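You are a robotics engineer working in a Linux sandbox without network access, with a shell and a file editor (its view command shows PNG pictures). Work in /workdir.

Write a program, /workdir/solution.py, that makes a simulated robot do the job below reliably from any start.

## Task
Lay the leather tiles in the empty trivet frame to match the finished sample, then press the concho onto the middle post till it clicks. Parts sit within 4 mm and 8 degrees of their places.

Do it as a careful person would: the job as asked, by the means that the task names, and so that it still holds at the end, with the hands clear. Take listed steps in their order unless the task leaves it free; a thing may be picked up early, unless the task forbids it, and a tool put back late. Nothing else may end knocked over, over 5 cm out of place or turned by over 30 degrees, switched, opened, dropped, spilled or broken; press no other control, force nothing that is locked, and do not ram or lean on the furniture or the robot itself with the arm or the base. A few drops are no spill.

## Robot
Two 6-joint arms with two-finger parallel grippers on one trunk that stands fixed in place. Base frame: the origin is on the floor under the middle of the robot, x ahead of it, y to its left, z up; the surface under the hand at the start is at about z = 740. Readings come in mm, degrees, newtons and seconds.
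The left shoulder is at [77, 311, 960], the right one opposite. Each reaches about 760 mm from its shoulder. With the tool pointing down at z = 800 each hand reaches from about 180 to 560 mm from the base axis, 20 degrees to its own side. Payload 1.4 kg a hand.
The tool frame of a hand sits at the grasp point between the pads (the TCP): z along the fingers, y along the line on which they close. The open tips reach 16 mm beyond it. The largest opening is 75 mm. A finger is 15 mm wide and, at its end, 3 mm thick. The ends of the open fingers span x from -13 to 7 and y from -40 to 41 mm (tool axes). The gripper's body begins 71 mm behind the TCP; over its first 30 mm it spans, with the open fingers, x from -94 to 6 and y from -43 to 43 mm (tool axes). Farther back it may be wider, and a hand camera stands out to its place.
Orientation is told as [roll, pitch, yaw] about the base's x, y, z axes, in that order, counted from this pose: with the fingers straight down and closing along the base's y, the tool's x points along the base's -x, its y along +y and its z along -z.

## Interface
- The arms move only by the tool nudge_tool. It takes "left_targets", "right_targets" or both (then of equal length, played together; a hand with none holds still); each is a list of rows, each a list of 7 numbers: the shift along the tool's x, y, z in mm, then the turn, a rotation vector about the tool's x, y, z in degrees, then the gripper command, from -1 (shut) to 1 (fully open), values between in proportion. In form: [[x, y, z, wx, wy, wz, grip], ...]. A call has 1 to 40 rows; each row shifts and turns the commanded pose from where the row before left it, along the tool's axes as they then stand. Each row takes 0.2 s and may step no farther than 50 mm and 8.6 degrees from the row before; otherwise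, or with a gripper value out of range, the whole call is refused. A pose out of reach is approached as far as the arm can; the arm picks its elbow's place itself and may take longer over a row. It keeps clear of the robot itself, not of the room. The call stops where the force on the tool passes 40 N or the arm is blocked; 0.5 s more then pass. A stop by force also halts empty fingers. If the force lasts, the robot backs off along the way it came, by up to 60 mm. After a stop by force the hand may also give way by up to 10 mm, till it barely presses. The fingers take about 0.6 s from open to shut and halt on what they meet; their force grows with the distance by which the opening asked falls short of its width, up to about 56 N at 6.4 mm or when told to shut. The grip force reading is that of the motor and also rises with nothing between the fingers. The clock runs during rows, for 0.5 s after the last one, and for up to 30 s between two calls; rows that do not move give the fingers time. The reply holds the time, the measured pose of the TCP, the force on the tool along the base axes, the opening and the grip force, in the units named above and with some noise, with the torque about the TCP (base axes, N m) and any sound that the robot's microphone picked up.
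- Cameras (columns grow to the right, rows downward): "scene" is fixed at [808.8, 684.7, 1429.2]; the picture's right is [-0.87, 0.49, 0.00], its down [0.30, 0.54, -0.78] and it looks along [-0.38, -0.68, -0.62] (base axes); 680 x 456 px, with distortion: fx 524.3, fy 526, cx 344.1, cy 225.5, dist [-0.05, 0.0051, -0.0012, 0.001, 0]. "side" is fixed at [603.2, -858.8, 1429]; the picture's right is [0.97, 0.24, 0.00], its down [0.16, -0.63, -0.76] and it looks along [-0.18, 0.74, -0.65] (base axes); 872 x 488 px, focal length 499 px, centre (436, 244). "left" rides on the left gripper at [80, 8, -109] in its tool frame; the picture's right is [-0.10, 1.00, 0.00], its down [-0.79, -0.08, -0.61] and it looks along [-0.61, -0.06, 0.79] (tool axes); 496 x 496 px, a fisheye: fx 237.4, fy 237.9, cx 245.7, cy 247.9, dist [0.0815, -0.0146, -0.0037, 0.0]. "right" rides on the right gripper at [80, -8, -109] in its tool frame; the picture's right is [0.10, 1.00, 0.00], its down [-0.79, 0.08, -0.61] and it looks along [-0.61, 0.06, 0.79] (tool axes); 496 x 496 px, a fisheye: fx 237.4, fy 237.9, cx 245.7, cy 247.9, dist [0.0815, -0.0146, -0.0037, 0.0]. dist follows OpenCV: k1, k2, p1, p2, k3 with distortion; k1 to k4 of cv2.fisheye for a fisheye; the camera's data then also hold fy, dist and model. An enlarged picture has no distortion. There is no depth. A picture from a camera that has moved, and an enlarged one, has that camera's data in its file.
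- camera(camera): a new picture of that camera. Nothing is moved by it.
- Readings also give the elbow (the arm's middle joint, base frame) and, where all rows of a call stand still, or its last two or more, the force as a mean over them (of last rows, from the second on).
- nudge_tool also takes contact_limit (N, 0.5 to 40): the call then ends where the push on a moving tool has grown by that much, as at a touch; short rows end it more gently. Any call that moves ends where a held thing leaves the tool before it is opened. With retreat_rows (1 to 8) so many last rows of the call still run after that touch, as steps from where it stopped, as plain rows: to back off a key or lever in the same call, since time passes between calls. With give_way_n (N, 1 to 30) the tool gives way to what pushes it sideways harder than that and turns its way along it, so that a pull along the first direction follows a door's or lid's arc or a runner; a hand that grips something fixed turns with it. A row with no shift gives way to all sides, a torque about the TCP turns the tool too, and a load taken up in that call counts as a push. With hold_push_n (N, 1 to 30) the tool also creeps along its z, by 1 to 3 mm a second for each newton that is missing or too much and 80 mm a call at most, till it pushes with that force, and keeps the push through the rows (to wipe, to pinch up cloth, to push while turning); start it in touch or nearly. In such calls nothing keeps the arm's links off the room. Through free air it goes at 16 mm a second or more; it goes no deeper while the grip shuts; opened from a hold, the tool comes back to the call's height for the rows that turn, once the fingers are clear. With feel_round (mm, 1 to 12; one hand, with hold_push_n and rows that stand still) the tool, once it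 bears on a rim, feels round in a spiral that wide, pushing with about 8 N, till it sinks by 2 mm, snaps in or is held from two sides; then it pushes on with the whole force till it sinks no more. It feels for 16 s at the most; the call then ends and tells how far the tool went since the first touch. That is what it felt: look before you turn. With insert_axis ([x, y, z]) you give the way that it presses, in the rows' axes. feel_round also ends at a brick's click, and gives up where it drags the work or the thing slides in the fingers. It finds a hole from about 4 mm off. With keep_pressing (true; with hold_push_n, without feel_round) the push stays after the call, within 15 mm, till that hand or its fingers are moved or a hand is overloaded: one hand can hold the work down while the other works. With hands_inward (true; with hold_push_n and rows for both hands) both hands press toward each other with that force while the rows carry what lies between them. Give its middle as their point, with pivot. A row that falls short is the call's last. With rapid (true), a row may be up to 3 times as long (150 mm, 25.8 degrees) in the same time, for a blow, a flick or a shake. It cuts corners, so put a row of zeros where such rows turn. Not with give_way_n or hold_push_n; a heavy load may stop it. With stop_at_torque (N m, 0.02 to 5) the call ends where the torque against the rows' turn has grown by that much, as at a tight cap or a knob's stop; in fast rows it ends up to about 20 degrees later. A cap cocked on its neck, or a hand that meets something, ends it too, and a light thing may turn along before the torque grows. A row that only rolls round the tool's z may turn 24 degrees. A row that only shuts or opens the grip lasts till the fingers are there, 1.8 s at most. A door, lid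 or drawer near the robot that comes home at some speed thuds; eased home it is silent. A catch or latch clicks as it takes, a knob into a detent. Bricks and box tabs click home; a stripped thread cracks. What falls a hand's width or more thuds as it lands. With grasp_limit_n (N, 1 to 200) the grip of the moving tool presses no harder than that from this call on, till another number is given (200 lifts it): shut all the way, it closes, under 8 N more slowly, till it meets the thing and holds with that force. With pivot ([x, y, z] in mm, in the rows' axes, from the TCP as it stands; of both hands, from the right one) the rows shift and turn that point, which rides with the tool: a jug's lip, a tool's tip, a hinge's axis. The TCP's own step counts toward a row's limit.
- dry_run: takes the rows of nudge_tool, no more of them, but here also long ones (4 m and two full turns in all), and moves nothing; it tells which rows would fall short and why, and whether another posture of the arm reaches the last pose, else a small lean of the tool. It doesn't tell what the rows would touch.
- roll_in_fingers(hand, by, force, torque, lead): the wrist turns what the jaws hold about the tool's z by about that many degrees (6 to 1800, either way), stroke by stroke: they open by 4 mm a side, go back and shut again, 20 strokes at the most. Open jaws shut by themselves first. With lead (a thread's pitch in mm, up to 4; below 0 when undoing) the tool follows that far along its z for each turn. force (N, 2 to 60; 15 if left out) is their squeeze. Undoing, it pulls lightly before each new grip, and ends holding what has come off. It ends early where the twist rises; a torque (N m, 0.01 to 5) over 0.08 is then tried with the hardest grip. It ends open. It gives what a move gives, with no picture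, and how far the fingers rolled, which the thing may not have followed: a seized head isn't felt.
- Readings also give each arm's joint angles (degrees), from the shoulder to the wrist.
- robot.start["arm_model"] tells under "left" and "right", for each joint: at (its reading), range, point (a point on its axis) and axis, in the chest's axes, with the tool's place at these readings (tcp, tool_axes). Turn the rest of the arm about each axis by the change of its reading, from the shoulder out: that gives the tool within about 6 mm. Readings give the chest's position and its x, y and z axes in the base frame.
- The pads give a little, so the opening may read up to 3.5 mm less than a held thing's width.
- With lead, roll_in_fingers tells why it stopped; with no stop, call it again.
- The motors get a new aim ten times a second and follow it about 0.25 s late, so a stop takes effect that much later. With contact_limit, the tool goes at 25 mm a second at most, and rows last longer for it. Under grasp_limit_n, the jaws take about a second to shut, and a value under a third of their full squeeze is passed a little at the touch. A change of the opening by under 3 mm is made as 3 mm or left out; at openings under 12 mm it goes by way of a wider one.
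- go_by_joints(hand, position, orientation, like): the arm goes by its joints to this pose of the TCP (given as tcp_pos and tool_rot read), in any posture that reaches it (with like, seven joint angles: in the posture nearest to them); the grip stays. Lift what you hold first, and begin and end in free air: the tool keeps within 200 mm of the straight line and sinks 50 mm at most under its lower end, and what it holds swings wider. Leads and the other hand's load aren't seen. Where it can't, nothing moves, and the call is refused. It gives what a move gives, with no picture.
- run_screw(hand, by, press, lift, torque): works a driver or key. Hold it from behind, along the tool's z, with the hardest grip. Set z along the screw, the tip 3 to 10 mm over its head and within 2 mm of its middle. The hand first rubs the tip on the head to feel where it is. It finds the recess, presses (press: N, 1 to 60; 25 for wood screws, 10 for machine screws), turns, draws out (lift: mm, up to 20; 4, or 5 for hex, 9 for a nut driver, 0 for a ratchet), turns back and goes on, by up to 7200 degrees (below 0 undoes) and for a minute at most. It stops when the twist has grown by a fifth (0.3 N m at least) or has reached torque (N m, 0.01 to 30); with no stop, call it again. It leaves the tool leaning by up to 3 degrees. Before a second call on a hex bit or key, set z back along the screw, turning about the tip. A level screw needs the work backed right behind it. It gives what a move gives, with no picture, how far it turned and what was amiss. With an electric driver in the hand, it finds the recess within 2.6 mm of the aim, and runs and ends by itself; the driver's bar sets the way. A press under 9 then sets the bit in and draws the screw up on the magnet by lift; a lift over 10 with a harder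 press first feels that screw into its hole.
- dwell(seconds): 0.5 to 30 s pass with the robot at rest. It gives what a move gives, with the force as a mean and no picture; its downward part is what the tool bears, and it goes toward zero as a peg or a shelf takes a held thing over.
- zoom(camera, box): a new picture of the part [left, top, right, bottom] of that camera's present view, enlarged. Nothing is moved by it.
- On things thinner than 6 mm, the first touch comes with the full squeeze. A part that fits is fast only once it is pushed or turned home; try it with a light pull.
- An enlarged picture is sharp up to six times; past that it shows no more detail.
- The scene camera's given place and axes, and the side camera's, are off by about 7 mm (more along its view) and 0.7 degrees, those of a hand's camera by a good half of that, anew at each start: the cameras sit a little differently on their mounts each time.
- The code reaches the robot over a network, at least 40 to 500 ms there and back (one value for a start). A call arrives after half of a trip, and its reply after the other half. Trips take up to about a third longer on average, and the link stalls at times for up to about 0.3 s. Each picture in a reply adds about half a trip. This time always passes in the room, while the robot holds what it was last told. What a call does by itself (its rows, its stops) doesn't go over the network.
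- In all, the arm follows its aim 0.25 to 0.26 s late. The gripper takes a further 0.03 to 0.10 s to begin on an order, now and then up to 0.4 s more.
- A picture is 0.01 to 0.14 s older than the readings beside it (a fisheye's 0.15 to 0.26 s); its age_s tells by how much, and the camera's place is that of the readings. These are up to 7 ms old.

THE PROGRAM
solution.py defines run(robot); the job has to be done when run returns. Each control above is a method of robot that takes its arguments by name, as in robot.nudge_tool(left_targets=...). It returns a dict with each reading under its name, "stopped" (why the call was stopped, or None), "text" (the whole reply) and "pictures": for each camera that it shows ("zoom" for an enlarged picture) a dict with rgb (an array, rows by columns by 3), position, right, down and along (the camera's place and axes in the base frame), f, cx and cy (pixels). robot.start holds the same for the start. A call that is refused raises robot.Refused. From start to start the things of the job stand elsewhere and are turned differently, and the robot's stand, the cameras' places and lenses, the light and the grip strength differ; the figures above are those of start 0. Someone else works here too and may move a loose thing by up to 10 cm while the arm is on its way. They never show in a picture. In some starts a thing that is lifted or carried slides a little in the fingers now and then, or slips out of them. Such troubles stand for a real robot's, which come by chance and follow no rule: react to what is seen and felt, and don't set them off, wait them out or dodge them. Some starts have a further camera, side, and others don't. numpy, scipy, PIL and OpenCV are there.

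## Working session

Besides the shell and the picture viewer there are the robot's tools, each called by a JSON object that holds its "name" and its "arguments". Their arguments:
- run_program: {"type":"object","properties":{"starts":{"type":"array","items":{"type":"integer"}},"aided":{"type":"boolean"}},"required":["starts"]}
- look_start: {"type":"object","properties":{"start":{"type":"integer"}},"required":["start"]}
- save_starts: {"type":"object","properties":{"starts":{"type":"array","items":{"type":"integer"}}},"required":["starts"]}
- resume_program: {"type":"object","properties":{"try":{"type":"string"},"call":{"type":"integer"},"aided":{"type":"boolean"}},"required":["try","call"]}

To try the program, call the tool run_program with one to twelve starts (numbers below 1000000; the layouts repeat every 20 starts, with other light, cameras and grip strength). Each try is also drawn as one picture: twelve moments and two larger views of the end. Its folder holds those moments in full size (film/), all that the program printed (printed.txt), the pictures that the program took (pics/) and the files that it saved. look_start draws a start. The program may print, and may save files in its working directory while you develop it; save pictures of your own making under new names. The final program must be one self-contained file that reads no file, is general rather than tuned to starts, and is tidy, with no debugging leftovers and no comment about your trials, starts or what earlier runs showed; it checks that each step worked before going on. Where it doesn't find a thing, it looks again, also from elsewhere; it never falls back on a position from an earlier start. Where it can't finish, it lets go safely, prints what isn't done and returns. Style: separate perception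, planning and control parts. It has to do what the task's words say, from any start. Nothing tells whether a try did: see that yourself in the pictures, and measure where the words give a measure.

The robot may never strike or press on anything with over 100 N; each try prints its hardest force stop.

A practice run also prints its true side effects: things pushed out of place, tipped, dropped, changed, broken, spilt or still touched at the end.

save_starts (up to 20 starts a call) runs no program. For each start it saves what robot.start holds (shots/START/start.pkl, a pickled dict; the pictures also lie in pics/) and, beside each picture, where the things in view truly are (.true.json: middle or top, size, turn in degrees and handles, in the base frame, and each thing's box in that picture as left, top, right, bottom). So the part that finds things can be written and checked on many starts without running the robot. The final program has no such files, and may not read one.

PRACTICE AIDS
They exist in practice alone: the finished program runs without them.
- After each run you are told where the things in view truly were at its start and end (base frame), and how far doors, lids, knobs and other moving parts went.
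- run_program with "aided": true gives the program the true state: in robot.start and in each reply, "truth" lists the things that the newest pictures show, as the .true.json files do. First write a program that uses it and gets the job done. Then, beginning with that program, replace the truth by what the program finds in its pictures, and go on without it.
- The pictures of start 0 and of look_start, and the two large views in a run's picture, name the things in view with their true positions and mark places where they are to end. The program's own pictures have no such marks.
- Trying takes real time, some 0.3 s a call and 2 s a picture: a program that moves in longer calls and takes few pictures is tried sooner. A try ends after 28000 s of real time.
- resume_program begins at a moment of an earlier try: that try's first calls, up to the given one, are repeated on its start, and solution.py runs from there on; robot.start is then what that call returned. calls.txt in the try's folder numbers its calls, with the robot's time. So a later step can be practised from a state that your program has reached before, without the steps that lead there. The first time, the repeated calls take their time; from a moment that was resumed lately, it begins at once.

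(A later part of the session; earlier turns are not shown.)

```bash
cd /workdir && sed -n 1000,1480p solution.py
```

```text
    def forget_phantoms(self):
        """Drops what was taken for a tile, if the pattern wants no such tile."""
        wanted = {slot.shape for slot in self.open_slots()}
        self.loose = self.overturned() + [tile for tile in self.loose
                                          if tile.colour != CORK and tile.shape in wanted]

    def tiles(self):
        """All known tiles, in the base frame."""
        return self.loose + [tile.placed(self.frame.pose @ tile.pose) for tile in self.laid.values()]

    def may_stand(self, tile, camera):
        """Whether what a camera takes for a tile on edge is lacking, supported, and no other tile."""
        rise = underside(tile)[:, 2].min() - BOARD
        highest = 4 + (FRAME_RISE + TILE_THICKNESS) * self.is_on_frame(tile.pose)
        ray = carry(inverse(camera), [tile.pose[:3, 3]])
        return (tile.shape in self.lacking() and -13 < rise < highest and not any(
            other.is_like(tile) and hidden_by(other, camera, ray)[0] for other in self.tiles()))

    def obstacles(self, without=None, margin=0.0):
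        blocks = [(shift(-self.leeway) @ place, outline, top) for place, outline, top in ROBOT]
        blocks += [(tile.pose, tile.shape.border, 0) for tile in self.tiles() if tile is not without]
        if self.frame is not None:
            bar = square(1) * [(RIM_OUTER - RIM_INNER) / 2, RIM_OUTER]
            middle = shift((RIM_OUTER + RIM_INNER) / 2)
            blocks += [(self.frame.pose @ upright(0, 0, 0, yaw) @ middle, bar, RIM_TOP)
                       for yaw in range(0, 360, 90)]
            blocks.append((self.frame.pose, POST_RADIUS * WAYS, POST_TOP))
        if self.sample is not None:
            blocks += [(self.sample, square(SAMPLE_HALF_WIDTH), 0), (self.sample, 15 * WAYS, 15)]
        if self.concho not in (None, without):
            blocks.append((self.concho.pose, (CONCHO_RADIUS + 4) * WAYS, 4))
        return Obstacles(blocks, margin)


class Obstacles:
    """Convex prisms, each given by a pose, an outline and the height of its top."""

    def __init__(self, blocks, margin):
        self.planes = np.array([
            np.vstack([np.column_stack([at_height(WAYS), -(WAYS @ outline.T).max(1) - margin]),
                       [0, 0, 1, -top]]) @ inverse(place) for place, outline, top in blocks])

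    def gap(self, points):
        return (self.planes[..., :3] @ points.T + self.planes[..., 3:]).max(1).min()


KEEP_OUT = Obstacles(ROBOT, 0)      # the robot lets no pose, as it is read, come in here


@functools.lru_cache(maxsize=None)
def hand_points(opening):
    """Points of the fingers, the gripper's body and the camera, in the tool's axes."""
    fingers = [(x, side * (opening / 2 + thickness), TIP - height)
               for height in (0, 3, 7, 12, 20, 40, 80) for side in (-1, 1)
               for thickness in (0, 3 + height / 4)
               for x in np.linspace(-min(7.5 + height / 3, 13), 7.5, 3)]
    profile = ((-94, -85), (-94, -71), (-81, -51), (-50, -71), (6, -71), (6, -85))
    body = [(x, y, z) for x, z in profile for y in (-43, -22, 0, 22, 43)]
    camera = [*itertools.product((70, 100), (-25, 0, 25), [-95]), (112, -20, -102), (112, 20, -102)]
    return np.array([*fingers, *body, *camera], float)


def underside(tile):
    points = np.vstack([tile.shape.border, [0, 0]])
    return carry(tile.pose, at_height(points, -tile.shape.thickness))


@dataclass(eq=False)
class Grip:
    """The tool's pose in the axes of what it takes, its pitch, the width it takes, and its risk."""
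    pose: np.ndarray
    pitch: float
    width: float
    cost: float


@functools.lru_cache(maxsize=None)
def grips_for(shape, awkward=False):
    """Pinches across a part's middle; the tool leans about the closing line to reach farther.

    For an awkward place there are also shallow pinches, askew ones and ones beside the middle.
    """
    closings = {DIAMOND: (67.5, 112.5), TRIANGLE: (0, 180)}.get(shape, (90,))
    asides, styles = (0,), [(PINCH, 0)]
    if awkward:
        asides = {DIAMOND: (0, -7, 7), SQUARE: (0, -12, 12)}.get(shape, asides)
        styles += [(3.0, 0), (2.0, 0)] + [(PINCH + 1, -7), (PINCH + 1, 7)] * (shape is not CONCHO)
    grips = []
    for closing, pitch, aside, style in itertools.product(closings, PITCHES, asides, styles):
        pinch, roll = style
        line, across = headings([closing, closing + 90])
        extent = shape.border @ line
        middle = line * (extent.max() + extent.min()) / 2 + aside * across
        depth = pinch - 3 * abs(np.sin(np.radians(pitch)))
        tips = pose(leaning(closing - 90, pitch) @ turn([roll, 0, 0]), (*middle, -depth))
        risk = (pitch / 8) ** 2 + abs(aside) + 12 * abs(PINCH - pinch) + 2 * abs(roll)
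        grips.append(Grip(tips @ shift(z=-TIP), pitch, round(np.ptp(extent), 1), risk))
    return grips


def strain(arm, tool, opening):
    """Grows as a pose of the tool, or the hovering pose above it, nears the arm's limits."""
    joints = arm.joints_for(tool)
    slack = min(arm.ideal.slack(joints), arm.slack(shift(z=HOVER) @ tool))
    if slack < LEAST_SLACK or -tool[1, 3] * np.sign(arm.ideal.base[1]) > CROSSING:
        return np.inf
    if KEEP_OUT.gap(carry(arm.ideal.forward(joints), hand_points(opening))) < 4:
        return np.inf
    return 40 / slack + 8 * max(EASY_SLACK - slack, 0)


def sight_lines(arm, tool, points):
    """Points on the way from the camera to some points."""
    camera = (tool @ arm.mount)[:3, 3]
    return np.vstack(np.linspace(points, camera, 12)[2:-1])


def grasp_cost(arm, tool, opening, points, obstacles):
    """The cost of a grasp: it has to be in reach and clear, with some points in sight."""
    cost = strain(arm, tool, opening)
    if cost == np.inf:
        return cost
    sight = sight_lines(arm, tool, points)
    if obstacles.gap(sight) < -9 or KEEP_OUT.gap(sight) < 0:
        return np.inf
    hand = carry(tool, hand_points(opening))
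    gap = obstacles.gap(np.vstack([hand, hand + [0, 0, HOVER]]))
    return cost + 20 / gap if gap > 1 else np.inf


def pick_cost(arm, tile, grip, obstacles):
    """The cost of taking a tile with a grip, and which of its alike poses to take it by."""
    corners = carry(tile.pose, at_height(tile.shape.loop))
    return min(((grasp_cost(arm, place @ grip.pose, grip.width + SPARE_OPENING, corners, obstacles),
                 place) for place in tile.symmetries()), key=lambda option: option[0])


def put_cost(arm, target, hold, opening, obstacles):
    """The cost of bringing a held tile to a target, and which of its alike poses to aim at."""
    options = [(np.inf, target.pose)]
    for place in target.symmetries():
        tool = place @ inverse(hold)
        cost = strain(arm, tool, opening + RELEASE_OPENING)
        if cost < np.inf and obstacles.gap(carry(shift(z=8) @ tool, hand_points(opening))) > 0:
            touching = obstacles.gap(carry(tool, hand_points(opening + RELEASE_OPENING))) < 2
            options.append((cost + 4 * touching, place))
    return min(options, key=lambda option: option[0])


def tumble(shape, grip, spot):
    """The tool's ways to roll a held tile over its end at a spot, and to topple it if need be."""
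    tips, downward = carry(grip.pose, [0, 0, TIP]), grip.pose[:2, 0]
    length = ((shape.border - tips[:2]) @ downward).max() / np.linalg.norm(downward)
    roll = [(TUMBLE_TO, length + 6, length + 8)]
    for lean in range(0, 56, 4):
        back, up = length * headings([90 - lean])[0]
        roll.append((TUMBLE_TO - lean / 5, length - back - 3 - lean / 8, up - 3))
    sweep = [(15, 55, 60), (15, 55, 19), (15, -25, 19)]
    return [[spot @ pose(leaning(0, pitch), (x, 0, z)) @ shift(z=-TIP) for pitch, x, z in way]
            for way in (roll, sweep)]


@dataclass
class Move:
    """A part to take, by which arm and grip, and its slot, its spot on the board, or its tumble."""
    cost: float
    arm: TrueArm = None
    part: Part = None
    place: np.ndarray = None
    grip: Grip = None
    slot: Part = None
    spot: Part = None
    ways: list = None


def cheapest(moves):
    return min(moves, key=lambda move: move.cost, default=Move(np.inf))


class Planner:
    """Chooses the next move for the bench as it stands, shunning grips that have failed."""

    def __init__(self, arms, bench, failures):
        self.arms, self.bench, self.failures = arms, bench, failures
        self.obstacles = functools.lru_cache(maxsize=None)(bench.obstacles)
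        self.picks = functools.lru_cache(maxsize=None)(self.picks)
        self.slot_cost = functools.lru_cache(maxsize=None)(self.slot_cost)

    def doubt(self, arm, grip, place):
        """The cost of a grip that has failed before, or of one like it in the very same place."""
        return sum(6 * (move.grip is grip)
                   + 20 * (move.grip.pitch == grip.pitch and apart(move.place, place) < 10)
                   for move in self.failures if move.arm is arm)

    def picks(self, part, origin):
        """The ways to take a part that is, or was before, the origin, the best first."""
        moves = []
        for awkward in (self.bench.is_on_frame(part.pose, 30), True):
            for arm, grip in itertools.product(self.arms, grips_for(part.shape, awkward)):
                cost, place = pick_cost(arm, part, grip, self.obstacles(origin))
                cost += grip.cost + self.doubt(arm, grip, place)
                if cost < np.inf:
                    moves.append(Move(cost, arm, part, place, grip))
            if awkward or part is not origin or cheapest(moves).cost < 40:
                break
        return sorted(moves, key=lambda move: move.cost)

    def slot_cost(self, arm, slot, grip, without):
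        target = slot.placed(self.bench.frame.pose @ slot.pose)
        return put_cost(arm, target, inverse(grip.pose), grip.width, self.obstacles(without))[0]

    def direct(self, part, slot, origin=None):
        origin = origin or part
        without = origin if self.bench.is_on_frame(origin.pose, 30) else None
        return cheapest(replace(move, slot=slot,
                                cost=move.cost + self.slot_cost(move.arm, slot, move.grip, without))
                        for move in self.picks(part, origin)[:24])

    def free_spots(self, part, origin=None):
        """The part laid on the board in all ways that keep it well clear of other things."""
        spots = [part.placed(upright(*spot[:2, 3], BOARD + part.shape.thickness, yaw))
                 for spot in self.bench.spots for yaw in range(0, part.shape.symmetry, 30)]
        return [spot for spot in spots if self.obstacles(origin).gap(underside(spot)) > 12]

    def relay(self, part, next_move):
        """The move to a spot on the board from which a part can best go on by some next move."""
        moves = []
        for spot in self.free_spots(part, part) if self.picks(part, part) else ():
            onward = min(next_move(spot).cost, 200 + abs(spot.pose[1, 3]))
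            for move in self.picks(part, part)[:8]:
                cost, _ = put_cost(move.arm, spot, inverse(move.grip.pose), move.grip.width,
                                   self.obstacles(part))
                moves.append(replace(move, spot=spot, cost=move.cost + cost + onward))
        return cheapest(moves)

    def detour(self, part, slot):
        return self.relay(part, lambda spot: self.direct(spot, slot, part))

    def turn_over(self, tile):
        """The move that turns a tile face up, or that takes it to where it can be turned."""
        def steep_picks(part):
            return [move for move in self.picks(part, tile) if move.grip.pitch == TUMBLE_FROM]

        moves, obstacles = [], self.obstacles(tile)
        spots = [upright(*spot[:2, 3], BOARD, yaw) for spot in self.bench.spots
                 for yaw in range(0, 360, 30) if obstacles.gap(carry(spot, [[0, 0, -9]])) > 45]
        for move, spot in itertools.product(steep_picks(tile)[:3], spots):
            ways = tumble(tile.shape, move.grip, spot)
            ends = [way[end] for way in ways for end in (1, -1)]
            if min(obstacles.gap(carry(tool, hand_points(move.grip.width))) for tool in ends) > 5:
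                cost = max(strain(move.arm, tool, FULL_OPENING) for tool in ends)
                cost += apart(spot, self.bench.frame.pose) / 20
                moves.append(replace(move, ways=ways, cost=move.cost + cost))
        if cheapest(moves).cost < np.inf:
            return cheapest(moves)
        return self.relay(tile, lambda spot: cheapest(steep_picks(spot)))

    def spot_for(self, arm, held, width):
        """The best spot on the board to get rid of a held part, or None."""
        spots = self.free_spots(held)
        costs = [put_cost(arm, spot, held.pose, width, self.obstacles(None))[0]
                 + apart(spot.pose, self.bench.frame.pose) / 30 for spot in spots]
        return spots[np.argmin(costs)] if min(costs, default=np.inf) < np.inf else None

    def tile_move(self):
        """Overturned tiles and strays on the frame go first, then the star, then the others."""
        for move in map(self.turn_over, self.bench.overturned()):
            if move.cost < np.inf:
                return move
        tiles, slots = self.bench.loose, self.bench.open_slots()
        strays = [self.bench.is_on_frame(tile.pose, 20) for tile in tiles]
        moves = [[self.direct(tile, slot) if tile.is_like(slot) else None for slot in slots]
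                 for tile in tiles]
        costs = np.full((len(tiles), len(slots)), 1e4)
        for row, column in np.ndindex(costs.shape):
            if moves[row][column]:
                way = apart(tiles[row].pose, self.bench.frame.pose @ slots[column].pose)
                costs[row, column] = min(moves[row][column].cost, 500) + strays[row] * way / 4
        pairs = [(not strays[row], slots[column].shape is not DIAMOND,
                  moves[row][column].cost == np.inf, column, row)
                 for row, column in zip(*linear_sum_assignment(costs)) if moves[row][column]]
        star_open = any(slot.shape is DIAMOND for slot in slots)
        for _, outer, indirect, column, row in sorted(pairs):
            if outer and star_open and not strays[row]:
                break
            aside = indirect or outer and star_open
            move = self.detour(tiles[row], slots[column]) if aside else moves[row][column]
            if move.cost < np.inf:
                return move
        return Move(np.inf)

    def touch(self, point, way):
        """The arm, and the pose of its tool, that best set the shut fingertips on a point.

        From there they are to be shifted some way.
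        """
        options = []
        for arm, yaw, pitch in itertools.product(self.arms, range(-60, 61, 30), PITCHES):
            tips = shift(z=3 * abs(np.sin(np.radians(pitch)))) @ pose(leaning(yaw, pitch), point)
            tool = tips @ shift(z=-TIP)
            if self.obstacles(None).gap(carry(shift(z=6) @ tool, hand_points(0))) > 0:
                cost = max(strain(arm, end, 0) for end in (tool, shift(*way) @ tool))
                options.append((cost + (pitch / 8) ** 2, arm, tool))
        return min(options, key=lambda option: option[0], default=(np.inf, None, None))

    def way_out(self, tile):
        """The shift that takes a tile which cannot be gripped to its slot, or into the open."""
        for slot in filter(tile.is_like, self.bench.open_slots()):
            way = (self.bench.frame.pose @ slot.pose - tile.pose)[:2, 3]
            if np.hypot(*way) < 20:
                return way
        outline = np.vstack(np.linspace(tile.shape.outline, np.roll(tile.shape.outline, 1, 0), 8))
        edge = carry(tile.pose, at_height(outline, 2 - tile.shape.thickness))
        obstacles = self.obstacles(tile)

        def room(way):
            gaps = [obstacles.gap(edge + [*way * part, 0]) for part in np.linspace(0, 1, 9)]
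            rubbing = max(min(gaps[0], 1) - min(gaps), 0)
            return min(gaps[-1], 15) - np.hypot(*way) / 20 - 10 * rubbing

        return max(np.vstack([length * WAYS for length in (12, 25, 40, 60)]), key=room)

    def concho_move(self):
        move = self.direct(self.bench.concho, self.bench.seat)
        return move if move.cost < np.inf else self.detour(self.bench.concho, self.bench.seat)


def entry_for(target, neighbours):
    """The pose nearest to a target at which a tile passes its neighbours and the post freely."""
    steps = np.arange(-12, 12.1, 0.25)
    offsets = np.array(list(itertools.product(steps, steps)))
    own = (carry(target.pose, at_height(target.shape.border))[:, :2] @ WAYS.T).max(0)
    outlines = [POST_RADIUS * WAYS] + [carry(tile.pose, at_height(tile.shape.border))[:, :2]
                                       for tile in neighbours]
    gaps = np.min([((outline @ WAYS.T).min(0) - own - offsets @ WAYS.T).max(1)
                   for outline in outlines], axis=0)
    cost = np.hypot(*offsets.T) + 10 * np.maximum(ENTRY_GAP - gaps, 0)
    return shift(*offsets[cost.argmin()]) @ target.pose


def release_height(tool, opening, obstacles):
    """How far above a pose the tool has to stay so that its opening fingers touch nothing."""
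    points = np.vstack([hand_points(opening), hand_points(opening + RELEASE_OPENING)])
    for rise in np.arange(0, 9, 0.25):
        if obstacles.gap(carry(shift(z=rise) @ tool, points)) > 0.8:
            break
    return rise


def viewpoint(arm, point, obstacles, distance=VIEW_DISTANCE, swing=0.0, squint=0.0):
    """The most upright pose of the tool from which its camera sees a point clear of the fingers.

    The tool can be swung about the vertical. To squint to one side, it has the point near the
    edge of its picture, and leans for the rest.
    """
    x, y = np.asarray(point[:2]) - arm.ideal.base
    off_axis = np.clip(squint, -33, 33)
    for pitch in (0, 8, 16, 24, 32, 40, 48):
        for side in (0, -40, 40):
            yaw = np.degrees(np.arctan2(y, x)) + swing + side
            rotation = leaning(yaw, pitch) @ turn([squint - off_axis, 0, 0])
            sight = arm.mount[:3, 3] + distance * turn([off_axis, -11, 0])[:, 2]
            tool = pose(rotation, point - rotation @ sight)
            if arm.slack(tool) > 6 and obstacles.gap(carry(tool, hand_points(FULL_OPENING))) > 15:
                return tool
    return None


def line(start, goal, step):
    """Poses on the straight way from one pose to another, at most a step apart."""
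    way = between(start, goal)
    count = int(max(np.linalg.norm(way[:3]) / step, np.linalg.norm(way[3:]) / 5)) + 1
    return [start @ motion(way * part) for part in np.arange(1, count + 1) / count]


def arc(arm, start, goal):
    """Poses on the way on which all joints turn evenly."""
    first, last = arm.joints_for(start), arm.joints_for(goal)
    count = int(max(np.abs(last - first).max() / 4, apart(start, goal) / 25)) + 1
    return [arm.tool(joints) for joints in np.linspace(first, last, count + 1)[1:]]


def raised(arm, tool, height):
    """A pose lifted by some height, and drawn toward the arm's base as far as its reach needs."""
    inward = arm.ideal.base - tool[:2, 3]
    for back in range(0, 101, 5):
        lifted = shift(*inward * back / np.linalg.norm(inward), height) @ tool
        if arm.slack(lifted) > LEAST_SLACK:
            return lifted
    return tool


def route(arm, start, goal, points, obstacles):
    """The lowest way from one pose to another on which the points stay well above all things."""
    best = (-np.inf, None)
    for level in (25, 40, 60, 90, 130, 180):
        ends = [raised(arm, end, max(LOOSE_TOP + level - carry(end, points)[:, 2].min(), 0))
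                for end in (start, goal)]
        across = arc(arm, *ends)
        swept = np.vstack([carry(tool, points) for tool in across])
        gap = min(obstacles.gap(swept), swept[:, 2].min() - LOOSE_TOP)
        if gap > best[0]:
            best = (gap, line(start, ends[0], 12) + across + line(ends[1], goal, 10))
        if gap > 14:
            break
    return best[1]


# ======================================================================================
# Control
# ======================================================================================

TILE_GRIP, CONCHO_GRIP = 20.0, 200.0     # limits of the squeeze, in newtons
HINGE_GRIP = 2.0                         # held so lightly, a tile can swivel in the fingers
HARDEST_PRESS = 27.0
DRAG_DEPTH = 3.0                         # aimed this far into a tile, the fingers can draw it along
TOLERANCE = 4.0                          # how far a tile may be off
NEAT, IN_THE_WAY = 2.5, 3.3              # from so far off it is put right: in the end, and at once
MOST_ROWS = 40
FAILED_FITS = (ValueError, IndexError, cv2.error)     # what an unexpected picture can raise


class Setback(Exception):
    """A step didn't work out, and has to be planned anew."""


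class Hand:
    """Moves one arm to poses of its true tool, and takes pictures with its camera."""

    def __init__(self, robot, side):
        self.robot, self.side = robot, side
        self.arm = TrueArm(robot.start, side)
        self.lens = Picture(robot.start['pictures'][side], None)
        self.outward = 1 if side == 'left' else -1
        self.opening = FULL_OPENING
        self.lag = np.zeros(6)      # by this much the command has to lead the reading
        self.parked = False
        self.held = None            # the part in the fingers, in the tool's axes
        self.take_in(robot.start)
        self.aim = self.read

    def take_in(self, reply):
        self.reply, self.read = reply, read_pose(reply, self.side)
        self.joints = self.arm.ideal.solve(self.read)
        if self.joints is None:
            self.joints = np.array(reply[self.side + '_joint angles'])[JOINTS]

    @property
    def tool(self):
        return self.arm.tool(self.joints)

    @property
    def width(self):
        return self.reply[self.side + '_gripper_width']

    @property
    def upward_force(self):
        return self.reply[self.side + '_contact_force'][2]

    def aim_for(self, tool):
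        joints = self.arm.joints_for(tool)
        if joints is None:
            raise Setback('a pose is out of reach')
        due = self.arm.ideal.forward(joints)
        return pose(turn(self.lag[3:]) @ due[:3, :3], due[:3, 3] + self.lag[:3])

    def send(self, aims, still, **options):
        """Commands poses as they are read, and then some rows at rest."""
        steps = []
        for start, goal in zip([self.aim, *aims], aims):
            way = between(start, goal)
            if np.linalg.norm(way[:3]) > 48 or np.linalg.norm(way[3:]) > 8.3:
                steps += line(start, goal, 40)
            else:
                steps.append(goal)
        steps += [steps[-1] if steps else self.aim] * still
        grip = 2 * self.opening / FULL_OPENING - 1
        self.parked = False
        for first in range(0, len(steps), MOST_ROWS):
            part = steps[first:first + MOST_ROWS]
            rows = [[*between(a, b).tolist(), grip] for a, b in zip([self.aim, *part], part)]
```

```bash
cd /workdir && sed -n 1480,1880p solution.py
```

```text
            rows = [[*between(a, b).tolist(), grip] for a, b in zip([self.aim, *part], part)]
            self.take_in(self.robot.nudge_tool(**{self.side + '_targets': rows}, **options))
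            self.aim = part[-1]
            if self.reply['stopped']:
                self.aim = self.read
                raise Setback(f'the {self.side} hand stopped: {self.reply["stopped"]}')
            if any('out of reach' in key for key in self.reply):
                self.aim = self.read
                raise Setback(f'the {self.side} hand fell short')

    def follow(self, tools, trust):
        """Goes through poses; trust tells how far the lag that it ends with is to be believed."""
        self.send([self.aim_for(tool) for tool in tools], still=1)
        lag = np.concatenate([(self.aim - self.read)[:3, 3],
                              turn_of(self.aim[:3, :3] @ self.read[:3, :3].T)])
        self.lag += trust * (lag - self.lag)

    def move(self, goal, step=4.0, trust=0.6):
        self.follow(line(self.tool, goal, step), trust)

    def travel(self, goal, obstacles):
        if self.arm.slack(goal) < 0:
            raise Setback('a pose is out of reach')
        points = hand_points(self.opening)
        if self.held is not None:
            points = np.vstack([hand_points(round(self.width)), underside(self.held)])
        self.follow(route(self.arm, self.tool, goal, points, obstacles), 1.0)

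    def set_opening(self, opening, rows=2, squeeze=TILE_GRIP):
        self.opening = min(opening, FULL_OPENING)
        self.send([], rows, grasp_limit_n=squeeze)

    def push(self, down, aside=(0, 0)):
        """Shifts the command by a little; on touching, the soft arm turns that into force."""
        self.send(line(self.aim, shift(*aside, -down) @ self.aim, 1.5), still=1)

    def picture(self, reply):
        data, = reply['pictures'].values()
        return Picture(data, self.arm.camera(self.joints), self.joints)

    def look_about(self):
        return self.picture(self.robot.camera(camera=self.side))

    def look_at(self, point, radius):
        """An enlarged picture of what lies within some radius of a point."""
        local = carry(inverse(self.arm.camera(self.joints)), point)
        half = np.clip(self.lens.focal[0] * np.arctan(radius / np.linalg.norm(local)), 41, 150)
        middle = np.clip(self.lens.pixels(local), self.lens.centre - 215 + half,
                         self.lens.centre + 215 - half)
        return self.zoom(middle, half)

    def zoom(self, middle, half):
        box = [round(value) + sign * round(half) for sign in (-1, 1) for value in middle]
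        return self.picture(self.robot.zoom(camera=self.side, box=box))

    def look_at_fingertips(self):
        tips = [[0, side * FULL_OPENING / 2, TIP / 2] for side in (-1, 1)]
        return [self.zoom(middle, 41)
                for middle in self.lens.pixels(carry(inverse(self.arm.given_mount), tips))]


class Pair:
    """Moves both hands about, one at a time."""

    def __init__(self, robot, bench):
        self.hands = [Hand(robot, side) for side in ('left', 'right')]
        self.arms = [hand.arm for hand in self.hands]
        self.bench = bench

    def hand_of(self, arm):
        return self.hands[self.arms.index(arm)]

    def park(self, hand):
        if not hand.parked:
            aside = pose(leaning(0, 0), (230, 500 * hand.outward, 1000))
            hand.travel(aside, self.bench.obstacles())
            hand.parked = True

    def bring(self, hand, goal):
        """Takes one hand to a pose, with the other one out of its way."""
        for other in self.hands:
            if other is not hand:
                self.park(other)
        hand.travel(goal, self.bench.obstacles())

    def view(self, point, hands=None, **options):
        """Brings a hand to where it sees a point. Returns that hand, or None."""
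        for hand in hands or sorted(self.hands, key=lambda hand: hand.parked * 60
                                    - hand.outward * point[1]):
            tool = viewpoint(hand.arm, point, self.bench.obstacles(), **options)
            if tool is not None:
                self.bring(hand, tool)
                if hand.opening < FULL_OPENING:
                    hand.set_opening(FULL_OPENING)
                return hand
        return None


class Scout:
    """Looks for things with the hands' cameras, and keeps the bench up to date."""

    def __init__(self, pair, bench):
        self.pair, self.bench = pair, bench
        self.sightings = []
        self.glints = []        # scores and places of what may be the concho
        self.surveys = 0

    def remember(self, hand, picture, thing, height):
        seen = inverse(picture.pose) @ thing.pose
        self.sightings.append(Sighting(hand.arm, picture.joints, seen, thing, height))

    def recalibrate(self):
        calibrate(self.pair.arms, self.sightings)
        for sighting in self.sightings:
            sighting.thing.pose = sighting.place()

    def find_fingertips(self, hand):
        """Measures where the camera sits on the hand, from the fingertips on several grounds."""
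        pictures = []
        for x, y in ((300, 330), (380, 260), (460, 330), (380, 400), (330, 200), (450, 200)):
            self.pair.view((x, y * hand.outward, LOOSE_TOP), [hand])
            pictures.append(hand.look_at_fingertips())
            rays = [find_fingertip(row, inward) for row, inward in zip(zip(*pictures), (1, -1))]
            if len(pictures) > 1 and all(ray is not None for ray in rays):
                hand.arm.set_tip_mount(mount_from_fingertips(hand.arm.given_mount, np.array(rays)))
                return
        raise Setback(f'the {hand.side} fingertips are not seen')

    # ---- loose tiles ----

    def note_tiles(self, hand, picture, tiles):
        """Enters the tiles of a picture in the list of loose ones. Returns their entries."""
        bench, noted = self.bench, []
        for tile in tiles:
            if bench.is_on_sample(tile.pose) or bench.is_laid(tile):
                continue
            for known in [known for known in bench.loose if known not in noted
                          and known.is_like(tile) and apart(known.pose, tile.pose) < 30]:
                place = tile.pose_near(known.pose)
                if abs(between(known.pose, place)[5]) < 10 and tile not in bench.loose:
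                    known.pose, tile = place, known
                else:
                    bench.loose.remove(known)
            if tile not in bench.loose:
                bench.loose.append(tile)
            level = tilt_of(tile.pose) < 5 and not bench.is_on_frame(tile.pose, 30)
            sure = tile.quality > 0.75 and tile.colour != CORK
            self.remember(hand, picture, tile, LOOSE_TOP if level and sure else None)
            noted.append(tile)
        return noted

    def look_over(self, point, hands=None, lost=()):
        """Notes what lies on a patch of the table; tiles of the lost shapes may lie face down."""
        hand = self.pair.view(point, hands)
        if hand is None:
            return
        picture = hand.look_at(point, 125)
        tiles = find_tiles(find_stitches(picture, shift(*point), 160), picture.pose, LOOSE_TOP)
        for tile in find_overturned(picture, shift(*point), 160, lost):
            if not any(apart(tile.pose, other.pose) < 10 for other in tiles):
                rise = FRAME_RISE * self.bench.is_on_frame(tile.pose)
                tiles.append(settled(tile, picture.pose, LOOSE_TOP + rise))
        self.note_tiles(hand, picture, tiles)
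        self.glints.append(spot_concho(picture, shift(*point[:2], CONCHO_TOP), 160))

    def look_for(self, place):
        self.look_over(np.array([max(place[0, 3], 230), place[1, 3], LOOSE_TOP]),
                       lost=self.bench.lacking())

    def survey(self, lost=()):
        """Looks over the whole table afresh, patch by patch, each time from other places."""
        dx, dy = ((0, 0), (-60, 70), (50, -60))[self.surveys % 3]
        self.surveys += 1
        self.bench.loose = []
        for hand in self.pair.hands:
            for row, y in enumerate((510, 340, 170, 0)):
                for x in (270, 410, 550, 690)[::-1 if row % 2 else 1]:
                    point = np.array([x + dx, (y + dy) * hand.outward, LOOSE_TOP])
                    self.look_over(point, [hand], lost)
                self.recalibrate()

    def search_about(self, place, done):
        """Looks round a place where something was lost, until it has turned up."""
        for dx, dy in ((0, 0), (-80, 80), (80, 80), (80, -80), (-80, -80)):
            if not done():
                self.look_for(shift(dx, dy) @ place)

    def find_on_edge(self, place):
        """Looks at a place from all sides for a lacking tile that stands on edge there."""
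        point = np.array([*place[:2, 3], LOOSE_TOP])
        for squint, swing, side in itertools.product((50, 33), (-90, -30, 30, 90), (1, -1)):
            hand = self.pair.view(point, distance=255, swing=swing, squint=side * squint)
            if hand is not None:
                picture = hand.look_at(point, 110)
                for tile in find_standing(picture, point):
                    if self.bench.may_stand(tile, picture.pose):
                        return tile
        return None

    def see_again(self, hand, part, place):
        """Looks at a part that the hand is about to take. Returns its pose."""
        bench = self.bench
        if part.shape is CONCHO:
            bench.concho = None
            part.pose = self.see_concho(hand, place).pose
            bench.concho = part
            if apart(part.pose, place) > 15:
                raise Setback('the concho has moved')
            return part.pose
        on_frame = bench.is_on_frame(place)
        picture = hand.look_at(place[:3, 3], 100 if on_frame else 75)
        stitches = find_stitches(picture, place, 130 if on_frame else 100)
        tiles = find_tiles(stitches, picture.pose, place[2, 3])
        if part.colour == CORK:
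            tiles += find_overturned(picture, place, 45, [part.shape], 0.01)
        elif not any(tile.is_like(part) and apart(tile.pose, place) < 15 for tile in tiles):
            with contextlib.suppress(Setback):
                tiles.append(self.see_part(hand, picture, part.shape, place))
        if part not in self.note_tiles(hand, picture, tiles) or apart(part.pose, place) > 15:
            if part in bench.loose and apart(part.pose, place) < 15:
                bench.loose.remove(part)
            raise Setback(f'the {part.shape.name} has moved')
        if on_frame:
            self.see_frame(hand, picture, stitches, [])
        return part.pose_near(place)

    # ---- the frame and the sample ----

    def measure_frame(self, guess, hands=None):
        """Looks at all of the frame from above. Returns the hand, the picture and its stitches."""
        bench, laid = self.bench, list(self.bench.laid.values())
        for swing in (0, 35, -35):
            hand = self.pair.view(guess[:3, 3], hands, swing=swing)
            if hand is None:
                continue
            picture = hand.look_at(guess[:3, 3], 135)
            stitches = find_stitches(picture, guess, RIM_OUTER + 45)
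            fit = search_frame(picture, guess, stitches, laid, bench.loose, 6.0)
            if np.sort(fit.sides)[1] > 20 and fit.sides.min() + fit.stitches / 30 > 8:
                bench.frame = bench.frame or Frame(fit.pose)
                self.take_frame(hand, picture, fit)
                return hand, picture, stitches
        return None

    def find_frame(self, hands=None):
        """Spots the frame in a wide picture, and then measures it."""
        for x, y in ((330, 0), (300, 120), (300, -120), (450, 100), (450, -100)):
            hand = self.pair.view((x, y, LOOSE_TOP), hands, distance=320)
            score, guess = spot_frame(hand.look_about()) if hand else (0, None)
            if score > 0.12:
                if self.bench.frame is not None:
                    change = yaw_of(inverse(guess) @ self.bench.frame.pose)
                    guess = guess @ upright(0, 0, 0, 90 * round(change / 90))
                view = self.measure_frame(guess, [hand])
                if view is not None:
                    return view
        raise Setback('the frame is not found')

    def take_frame(self, hand, picture, fit):
        self.bench.frame.pose = fit.pose
        for tile, place in zip(self.bench.laid.values(), fit.places):
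            tile.pose = place
        self.remember(hand, picture, self.bench.frame, LOOSE_TOP + FRAME_RISE)

    def see_frame(self, hand, picture, stitches, others):
        """Measures the frame and the laid tiles anew, in a picture that shows a part of them."""
        bench = self.bench
        others = others + [tile for tile in bench.loose if apart(tile.pose, bench.frame.pose) < 170]
        fit = search_frame(picture, bench.frame.pose, stitches, list(bench.laid.values()), others)
        if min(fit.sides[::2].max(), fit.sides[1::2].max()) + fit.stitches / 5 < 20:
            raise Setback('the frame is not where it was')
        self.take_frame(hand, picture, fit)

    def see_laid(self, hand, tile):
        """Measures a tile that lies in the frame. Returns where it is, in the base frame."""
        frame = self.bench.frame
        picture = hand.look_at(carry(frame.pose, tile.pose[:3, 3]), 100)
        self.see_frame(hand, picture, find_stitches(picture, frame.pose, RIM_OUTER + 10), [])
        return carry(frame.pose, tile.pose[:3, 3])

    def inspect_frame(self):
        """Finds out which slots are properly filled, and which tiles lie astray on the frame."""
        bench = self.bench
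        view = self.measure_frame(bench.frame.pose)
        if view is None:
            bench.frame = Frame(bench.frame.pose)   # it may have moved: its sightings start anew
        hand, picture, stitches = view or self.find_frame()
        frame = bench.frame.pose
        tiles = [tile for tile in find_tiles(stitches, picture.pose, frame[2, 3])
                 if bench.is_on_frame(tile.pose, 30)]
        for slot in bench.slots:
            due = frame @ bench.laid.get(slot, slot).pose
            fit = fit_tile(slot.shape, due, picture.pose, stitches)[0]
            rivals = [tile for tile in tiles if is_near(tile, fit, 12, 20)]
            if fit.quality > max([0.5] + [tile.quality for tile in rivals]):
                tiles = [tile for tile in tiles if tile not in rivals] + [fit]
        laid, strays = {}, []
        for tile in tiles:
            local = tile.placed(inverse(frame) @ tile.pose)
            slot = bench.slot_of(local)
            if slot is None:
                strays.append(tile)
            else:
                laid[slot] = settled(local, inverse(frame) @ picture.pose, 0)
        for slot, tile in bench.laid.items():
            before = tile.placed(frame @ tile.pose)
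            covers = [stray for stray in strays if apart(stray.pose, before.pose) < 70]
            if covers and not any(is_near(stray, before, 15, 25) for stray in covers):
                laid.setdefault(slot, tile)     # it is merely hidden
        bench.laid = laid
        bench.loose = [tile for tile in bench.loose if not bench.is_on_frame(tile.pose, 10)]
        self.note_tiles(hand, picture, strays)

    def find_sample(self):
        """Reads the star's colours from the sample, which stands raised and slanted."""
        bench = self.bench
        raised_tiles = sorted((tile for tile in bench.loose if tilt_of(tile.pose) > 7),
                              key=lambda tile: -tile.pose[2, 3])
        for tile in raised_tiles[:6]:
            group = [other for other in raised_tiles if apart(other.pose, tile.pose) < 160]
            point = np.mean([other.pose[:3, 3] for other in group], axis=0)
            hand = self.pair.view(point, distance=260)
            if hand is None:
                continue
            picture = hand.look_at(point, 120)
            stitches = find_stitches(picture, pose(tile.pose[:3, :3], point), 150)
            seen = find_tiles(stitches, picture.pose, point[2])
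            sample = read_sample(stitches, picture.pose, seen + group)
            if sample is not None:
                bench.sample, colours = sample
                for slot, colour in zip(bench.slots, colours):
                    slot.colour = colour
                bench.loose = [tile for tile in bench.loose if not bench.is_on_sample(tile.pose)]
                return
        raise Setback('the sample is not found')

    # ---- the concho ----

    def see_concho(self, hand, guess):
        """Measures the concho where it is thought to be, or else where a wider picture shows it."""
        concho = fit_concho(hand.look_at(guess[:3, 3], 30), guess, 5)
        if concho.quality < 0.8:
            _, spot = spot_concho(hand.look_at(guess[:3, 3], 60), guess, 60)
            other = fit_concho(hand.look_at(spot[:3, 3], 32), spot, 7)
            concho = max(concho, other, key=lambda fit: fit.quality)
        if concho.quality < 0.62:
            raise Setback('the concho is not where it was')
        return concho

    def find_concho(self):
        """Takes a close look at each glint, the clearest first. Returns whether it is found."""
        bench = self.bench
        glints = [(score, place) for score, place in self.glints
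                  if score > 0.1 and apart(place, bench.sample) > 130]
        self.glints = []
        for _, place in sorted(glints, key=lambda glint: -glint[0])[:5]:
            hand = self.pair.view(place[:3, 3], distance=220) if bench.concho is None else None
            if hand is None:
                continue
            if bench.is_on_frame(place):
                place = shift(z=bench.frame.pose[2, 3] + CONCHO_SEAT - place[2, 3]) @ place
            with contextlib.suppress(Setback):
                concho = self.see_concho(hand, place)
                if concho.quality > 0.7 and not bench.is_on_sample(concho.pose):
                    bench.concho = concho
        return bench.concho is not None

    # ---- what a hand holds ----

    def see_part(self, hand, picture, shape, guess):
        """Measures a part near a guessed pose, in a close-up if the picture is too coarse."""
        if shape is CONCHO:
            return self.see_concho(hand, guess)
        tile = match_tile(picture, shape, guess)
        if tile.quality < 0.75:
            closer = match_tile(hand.look_at(guess[:3, 3], 48), shape, guess)
            tile = max(tile, closer, key=lambda fit: fit.quality)
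        if tile.quality < 0.45:
            raise Setback(f'the {shape.name} is not where it should be')
        return tile

    def see_held(self, hand, picture):
        """Measures how a part sits in the fingers. Returns it in the base frame."""
        held = hand.held
        if hand.width < 15:
            raise Setback(f'the {held.shape.name} has left the fingers')
        guess = hand.tool @ held.pose
        place = self.see_part(hand, picture, held.shape, guess).pose_near(guess)
        held.pose = inverse(hand.tool) @ place
        return held.placed(place)

    def see_over_frame(self, hand):
        """Measures the frame and the held part together. Returns the part's pose in the frame."""
        frame = self.bench.frame
        picture = hand.look_at(carry(hand.tool, [25, 0, TIP]), 100)
        part = self.see_held(hand, picture)
        self.see_frame(hand, picture, find_stitches(picture, frame.pose, RIM_OUTER + 10), [part])
        return inverse(frame.pose) @ part.pose

    def see_released(self, hand, part):
        """Measures a part that was let go near a pose in the frame. Returns it in the frame."""
```

```bash
cd /workdir && sed -n 1880,2270p solution.py
```

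```text
        """Measures a part that was let go near a pose in the frame. Returns it in the frame."""
        frame = self.bench.frame
        guess = frame.pose @ part.pose
        picture = hand.look_at(guess[:3, 3], 100)
        stitches = find_stitches(picture, frame.pose, RIM_OUTER + 10)
        part = self.see_part(hand, picture, part.shape, guess)
        self.see_frame(hand, picture, stitches, [part])
        for tile in self.bench.laid.values():
            fit = fit_tile(tile.shape, frame.pose @ tile.pose, picture.pose, stitches)[0]
            local = fit.placed(inverse(frame.pose) @ fit.pose)
            if fit.quality > 0.75 and not self.bench.slot_of(local):
                raise Setback(f'a {tile.shape.name} seems out of place')
        return part.placed(inverse(frame.pose) @ part.pose)


class Job:
    """Carries the job out, move by move, and puts right what goes wrong."""

    def __init__(self, robot):
        self.troubles = (Setback, robot.Refused, *FAILED_FITS)
        self.bench = Bench()
        self.pair = Pair(robot, self.bench)
        self.scout = Scout(self.pair, self.bench)
        self.failures = []                      # moves that didn't work out
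        self.drags = collections.Counter()      # how often each tile or slot's tile was drawn along
        self.concho_home = False

    def planner(self):
        return Planner(self.pair.arms, self.bench, self.failures)

    # ---- taking and putting ----

    def take(self, hand, move):
        """Lowers the open fingers round a part, steering by sight, and pinches it."""
        bench, part, grip = self.bench, move.part, move.grip
        hand.set_opening(grip.width + SPARE_OPENING)
        self.pair.bring(hand, shift(z=HOVER) @ move.place @ grip.pose)
        place = self.scout.see_again(hand, part, move.place)
        if bench.obstacles(part).gap(carry(place @ grip.pose, hand_points(hand.opening))) < 0:
            raise Setback('the fingers have no room')
        for height, tolerance in ((10, 2.0), (0, 1.2)):
            for _ in range(3):
                hand.move(shift(z=height) @ place @ grip.pose)
                place = self.scout.see_again(hand, part, place)
                miss = between(place, shift(z=-height) @ hand.tool @ inverse(grip.pose))
                if np.abs(miss[:2]).max() < 1.4 * tolerance and abs(miss[2]) < tolerance:
                    break
            if np.hypot(*miss[:2]) > 4 or abs(miss[2]) > tolerance + 0.8 or max(abs(miss[3:])) > 3:
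                raise Setback(f'the fingers do not get to the {part.shape.name}')
        if part.shape is CONCHO:
            bench.concho = None
        else:
            bench.loose.remove(part)
            if tilt_of(place) < 3 and not bench.is_on_frame(place, 45):
                bench.spots.append(place)
        hold = inverse(hand.tool) @ place
        hold[1, 3] = inverse(grip.pose)[1, 3]
        hand.held = part.placed(hold)
        hand.set_opening(0, rows=6)
        if not grip.width - 5 < hand.width < grip.width + 2:
            self.let_go(hand)
            raise Setback(f'the grip on the {part.shape.name} is wrong')
        if part.shape is CONCHO:
            hand.set_opening(0, rows=4, squeeze=CONCHO_GRIP)

    def let_go(self, hand):
        hand.held = None
        hand.set_opening(round(hand.width) + 1 + RELEASE_OPENING)
        hand.move(raised(hand.arm, hand.tool, HOVER), step=6)

    def aim_at(self, hand, target):
        """Of a target's alike poses, the one that the held part gets to best."""
        cost, place = put_cost(hand.arm, target, hand.held.pose, round(hand.width),
                               self.bench.obstacles())
        if cost == np.inf:
            raise Setback(f'the place for the {target.shape.name} is out of reach')
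        return place

    def steer(self, hand, goal, tolerance, tries=5, trust=0.6):
        """Brings the held part to a pose in the frame. Returns what it still misses it by."""
        for _ in range(tries):
            hand.move(self.bench.frame.pose @ goal @ inverse(hand.held.pose), trust=trust)
            miss = between(goal, self.scout.see_over_frame(hand))
            if np.hypot(*miss[:2]) < tolerance and abs(miss[2]) < 1.2 and max(abs(miss[3:])) < 1.2:
                break
        return miss

    def sink(self, hand, goal):
        """Lowers the held part to a pose right below, with a shove against the joints' friction."""
        miss = self.steer(hand, goal, 0, tries=1, trust=0)
        if miss[2] > 1:
            hand.push(min(miss[2], 3))
            miss = between(goal, self.scout.see_over_frame(hand))
        return miss

    def set_down(self, hand, spot):
        """Lays the held part on the board."""
        place = self.aim_at(hand, spot)
        self.pair.bring(hand, shift(z=HOVER) @ place @ inverse(hand.held.pose))
        with contextlib.suppress(Setback):
            self.scout.see_held(hand, hand.look_at(carry(hand.tool, [0, 0, TIP]), 75))
        hand.move(shift(z=6) @ place @ inverse(hand.held.pose))
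        hand.move(place @ inverse(hand.held.pose), step=2, trust=0)
        self.let_go(hand)
        self.scout.look_for(place)

    def roll_over(self, hand, roll, sweep):
        """Sets the held tile on its end, and tips it over that end so that it falls face up."""
        self.pair.bring(hand, shift(z=HOVER) @ roll[0])
        hand.set_opening(0, rows=4, squeeze=HINGE_GRIP)
        hand.move(roll[0])
        hand.follow(line(*roll[:2], 2) + roll[2:], trust=0)
        hand.held = None
        hand.set_opening(FULL_OPENING, rows=4)
        hand.move(raised(hand.arm, hand.tool, 2 * HOVER), step=6)
        hand.set_opening(1, rows=4)
        for tool in sweep:
            hand.move(tool)
        self.scout.look_for(sweep[-1])

    def put_aside(self, hand):
        """Frees a hand of whatever it may still hold."""
        if hand.opening > 0:
            return
        hand.send([], still=3)
        spot = hand.held and self.planner().spot_for(hand.arm, hand.held, round(hand.width))
        if hand.width > 10 and spot is not None:
            self.set_down(hand, spot)
        else:
            self.let_go(hand)

    # ---- the tiles ----

    def lay(self, hand, slot):
        """Lowers the held tile beside its place, slides it home over the rim and lets it sink."""
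        bench, frame, held = self.bench, self.bench.frame, hand.held
        place = self.aim_at(hand, slot.placed(frame.pose @ slot.pose))
        target = slot.placed(inverse(frame.pose) @ place)
        entry = entry_for(target, bench.laid.values())
        self.pair.bring(hand, frame.pose @ shift(z=HOVER) @ entry @ inverse(held.pose))
        self.scout.see_over_frame(hand)
        entry = entry_for(target, bench.laid.values())
        rise = release_height(frame.pose @ target.pose @ inverse(held.pose), round(hand.width),
                              bench.obstacles(margin=1.5))
        over_rim, between_tiles = TILE_THICKNESS + 0.65 * RIM_TOP, TILE_THICKNESS - 1.6
        sliding = shift(z=np.clip(rise + 1.5, over_rim, between_tiles))
        for tolerance in (1.3, 0.7, 0.4):
            self.steer(hand, shift(z=TILE_THICKNESS + 3) @ entry, tolerance)
            if self.steer(hand, sliding @ entry, 2.5, tries=2, trust=0.4)[2] < 1.2:
                break
        else:
            raise Setback('the tile does not get between its neighbours')
        for _ in range(3):
            self.steer(hand, sliding @ target.pose, 0.8)
            miss = self.sink(hand, shift(z=rise) @ target.pose)
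            if np.hypot(*miss[:2]) < 2 and miss[2] < max(1.3, 6 - rise):
                break
        else:
            raise Setback('the tile does not sink into the frame')
        self.let_go(hand)
        tile = self.scout.see_released(hand, target)
        if bench.slot_of(tile) is not slot:
            raise Setback('the tile does not lie in its place')
        bench.laid[slot] = tile.placed(levelled(tile.pose, 0))

    def carry_out(self, move, put):
        """Makes a move. After a setback it frees the hand, and returns where that happened."""
        hand = self.pair.hand_of(move.arm)
        try:
            self.take(hand, move)
            if move.slot is not None:
                put(hand, move.slot)
            elif move.spot is not None:
                self.set_down(hand, move.spot)
            else:
                self.roll_over(hand, *move.ways)
        except self.troubles as trouble:
            print(f'{trouble}; trying again')
            self.failures.append(move)
            scene = hand.tool
            self.put_aside(hand)
            return scene
        return None

    def lay_next_tile(self):
        """Lays one more tile, or does what that needs."""
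        bench, scout = self.bench, self.scout
        scout.recalibrate()
        planner = self.planner()
        move = planner.tile_move()
        if move.cost < np.inf:
            scene = self.carry_out(move, self.lay)
            if not bench.open_slots() or scene is not None and bench.is_on_frame(scene, 70):
                scout.inspect_frame()
            if scene is not None:
                self.retrieve(scene)
            return
        for tile in bench.loose:
            if not planner.picks(tile, tile) and self.drags[tile] < 2:
                return self.draw_out(tile, planner.way_out(tile))
        bench.leeway = 0.0 if bench.lacking() else 10.0
        scout.survey(bench.lacking())
        scout.inspect_frame()

    def retrieve(self, scene):
        """Looks for a tile that got lost at some place, and lays it flat if it stands on edge."""
        bench, scout = self.bench, self.scout

        def found():
            return not bench.lacking() or bench.overturned()

        scout.search_about(scene, found)
        tile = None if found() else scout.find_on_edge(scene)
        if tile is not None:
            self.topple(tile)
            if bench.is_on_frame(tile.pose, 50):
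                scout.inspect_frame()
            scout.search_about(tile.pose, found)

    def touch(self, middle, see, way=(0, 0)):
        """Sets a hand's shut fingertips lightly on a tile, steering by sight. Returns that hand."""
        cost, arm, tool = self.planner().touch(middle, way)
        if cost == np.inf:
            raise Setback('a tile is out of reach')
        hand = self.pair.hand_of(arm)
        hand.set_opening(0, rows=6)
        self.pair.bring(hand, shift(z=HOVER) @ tool)
        for height, trust in ((4, 0.6), (-DRAG_DEPTH, 0)):
            hand.move(shift(*see(hand) - middle + [0, 0, height]) @ tool, trust=trust)
        return hand

    def lift_off(self, hand):
        hand.move(shift(z=6) @ hand.tool, trust=0)
        self.let_go(hand)

    def topple(self, tile):
        """Pushes a tile that stands on edge onto its back."""
        before, way = carry(tile.pose, [0, 0, 28]) + [0, 0, 10], -46 * tile.pose[:2, 2]
        hand = self.touch(before, lambda _: before, way)
        hand.move(shift(*way) @ hand.tool, trust=0)
        self.lift_off(hand)

    def draw_out(self, tile, way):
        """Draws a tile along that the fingers cannot get round."""
        self.drags[tile] += 1
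        hand = self.touch(tile.pose[:3, 3],
                          lambda hand: self.scout.see_again(hand, tile, tile.pose)[:3, 3], way)
        hand.push(0, way + 3 * way / np.hypot(*way))
        self.lift_off(hand)
        self.bench.loose.remove(tile)
        self.scout.inspect_frame()
        self.scout.look_for(shift(*way) @ tile.pose)

    def straighten(self, slot):
        """Draws a laid tile to its place."""
        frame, tile = self.bench.frame, self.bench.laid[slot]
        self.drags[slot] += 1
        hand = self.touch(carry(frame.pose, tile.pose[:3, 3]),
                          lambda hand: self.scout.see_laid(hand, tile))
        for _ in range(12):
            way = (self.scout.see_laid(hand, tile) - carry(frame.pose, slot.pose[:3, 3]))[:2]
            if np.hypot(*way) < 1.2:
                break
            hand.push(0, -1.6 * way / np.hypot(*way))
        self.lift_off(hand)
        self.scout.inspect_frame()

    def work_on_tiles(self):
        """Does the next thing that the tiles need. Returns whether nothing is left to do."""
        bench = self.bench
        bench.forget_phantoms()
        for slot in bench.amiss(IN_THE_WAY if bench.open_slots() else NEAT):
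            if slot in bench.laid and self.drags[slot] < (2 if bench.open_slots() else 3):
                self.straighten(slot)
                return False
        if not bench.open_slots():
            return True
        self.lay_next_tile()
        return False

    # ---- the concho ----

    def thread_on(self, hand):
        """Lowers the held concho over the post until the post is well inside it."""
        frame, seat = self.bench.frame, self.bench.seat
        if apart(hand.tool @ hand.held.pose, frame.pose) > 3:
            place = self.aim_at(hand, seat.placed(frame.pose @ seat.pose))
            self.pair.bring(hand, shift(z=HOVER) @ place @ inverse(hand.held.pose))
        place = self.scout.see_over_frame(hand)
        goal = upright(0, 0, 0, yaw_of(place))
        for _ in range(4):
            if place[2, 3] < CONCHO_CATCH + 2:
                return
            self.steer(hand, shift(z=POST_TOP + CONCHO_THICKNESS + 1.5) @ goal, 0.5)
            self.steer(hand, shift(z=POST_TOP + CONCHO_THICKNESS - 2) @ goal, 0.6, tries=3)
            caught = shift(z=CONCHO_CATCH) @ goal
            place = caught @ motion(self.sink(hand, caught))
        if place[2, 3] > CONCHO_CATCH + 2:
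            raise Setback('the concho does not go onto the post')

    def press(self, hand, seat):
        """Presses the held concho onto the post, harder and harder, until it clicks."""
        self.thread_on(hand)
        hand.held = None        # from here on it stays on the post, whatever happens
        depth, clicked = 0.0, False
        while not clicked and depth < 40 and hand.upward_force < HARDEST_PRESS:
            hand.push(2.5)
            depth += 2.5
            clicked = any(sound in hand.reply.get('heard', '') for sound in ('snap', 'click'))
        hand.push(min(3 - depth, 0))
        self.let_go(hand)
        concho = self.scout.see_released(hand, seat)
        self.bench.concho = concho.placed(self.bench.frame.pose @ concho.pose)
        highest = CONCHO_CATCH + 0.5 if clicked else CONCHO_SEAT + 0.3
        if np.hypot(*concho.pose[:2, 3]) > 2 or concho.pose[2, 3] > highest:
            raise Setback('the concho has not clicked home')
        self.concho_home = True

    def try_concho(self):
        """Has one go at the concho. Returns whether it is home."""
        bench, scout = self.bench, self.scout
        if bench.concho is None and not scout.find_concho():
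            scout.survey()
            return False
        move = self.planner().concho_move()
        if move.cost == np.inf:
            bench.concho = None
            raise Setback('the concho cannot be taken')
        scout.glints = []
        scene = self.carry_out(move, self.press)
        if scene is not None:
            scout.search_about(scene, scout.find_concho)
        return self.concho_home

    # ---- the whole job ----

    def get_bearings(self):
        """Finds the hands' fingertips and all the things of the job."""
        scout = self.scout
        for hand in self.pair.hands:
            if hand.arm.tip_mount is hand.arm.given_mount:
                scout.find_fingertips(hand)
        scout.survey()
        for hand in reversed(self.pair.hands):  # seen by both, the frame ties the arms together
            scout.find_frame([hand])
        scout.recalibrate()
        scout.find_sample()
        scout.find_concho()
        return True

    def persist(self, step, times):
        """Repeats a step until it tells that it is done."""
        for _ in range(times):
            try:
                for hand in self.pair.hands:
                    self.put_aside(hand)
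                if step():
                    return True
            except self.troubles as trouble:
                print(f'{trouble}; trying again')
            if self.scout.surveys > 8:
                break
        return False

    def withdraw(self):
        for hand in self.pair.hands:
            self.pair.park(hand)
        return True

    def undone(self):
        return ([f'a {slot.shape.name} is not in its place' for slot in self.bench.amiss(TOLERANCE)]
                + ['the concho is not pressed on'] * (not self.concho_home))

    def run(self):
        try:
            if self.persist(self.get_bearings, 3) and self.persist(self.work_on_tiles, 60):
                self.persist(self.try_concho, 8)
                self.persist(lambda: self.scout.inspect_frame() or True, 2)
        finally:
            self.persist(self.withdraw, 4)
            print('Not done: ' + '; '.join(self.undone()) if self.undone() else 'Done.')


def run(robot):
    Job(robot).run()
```

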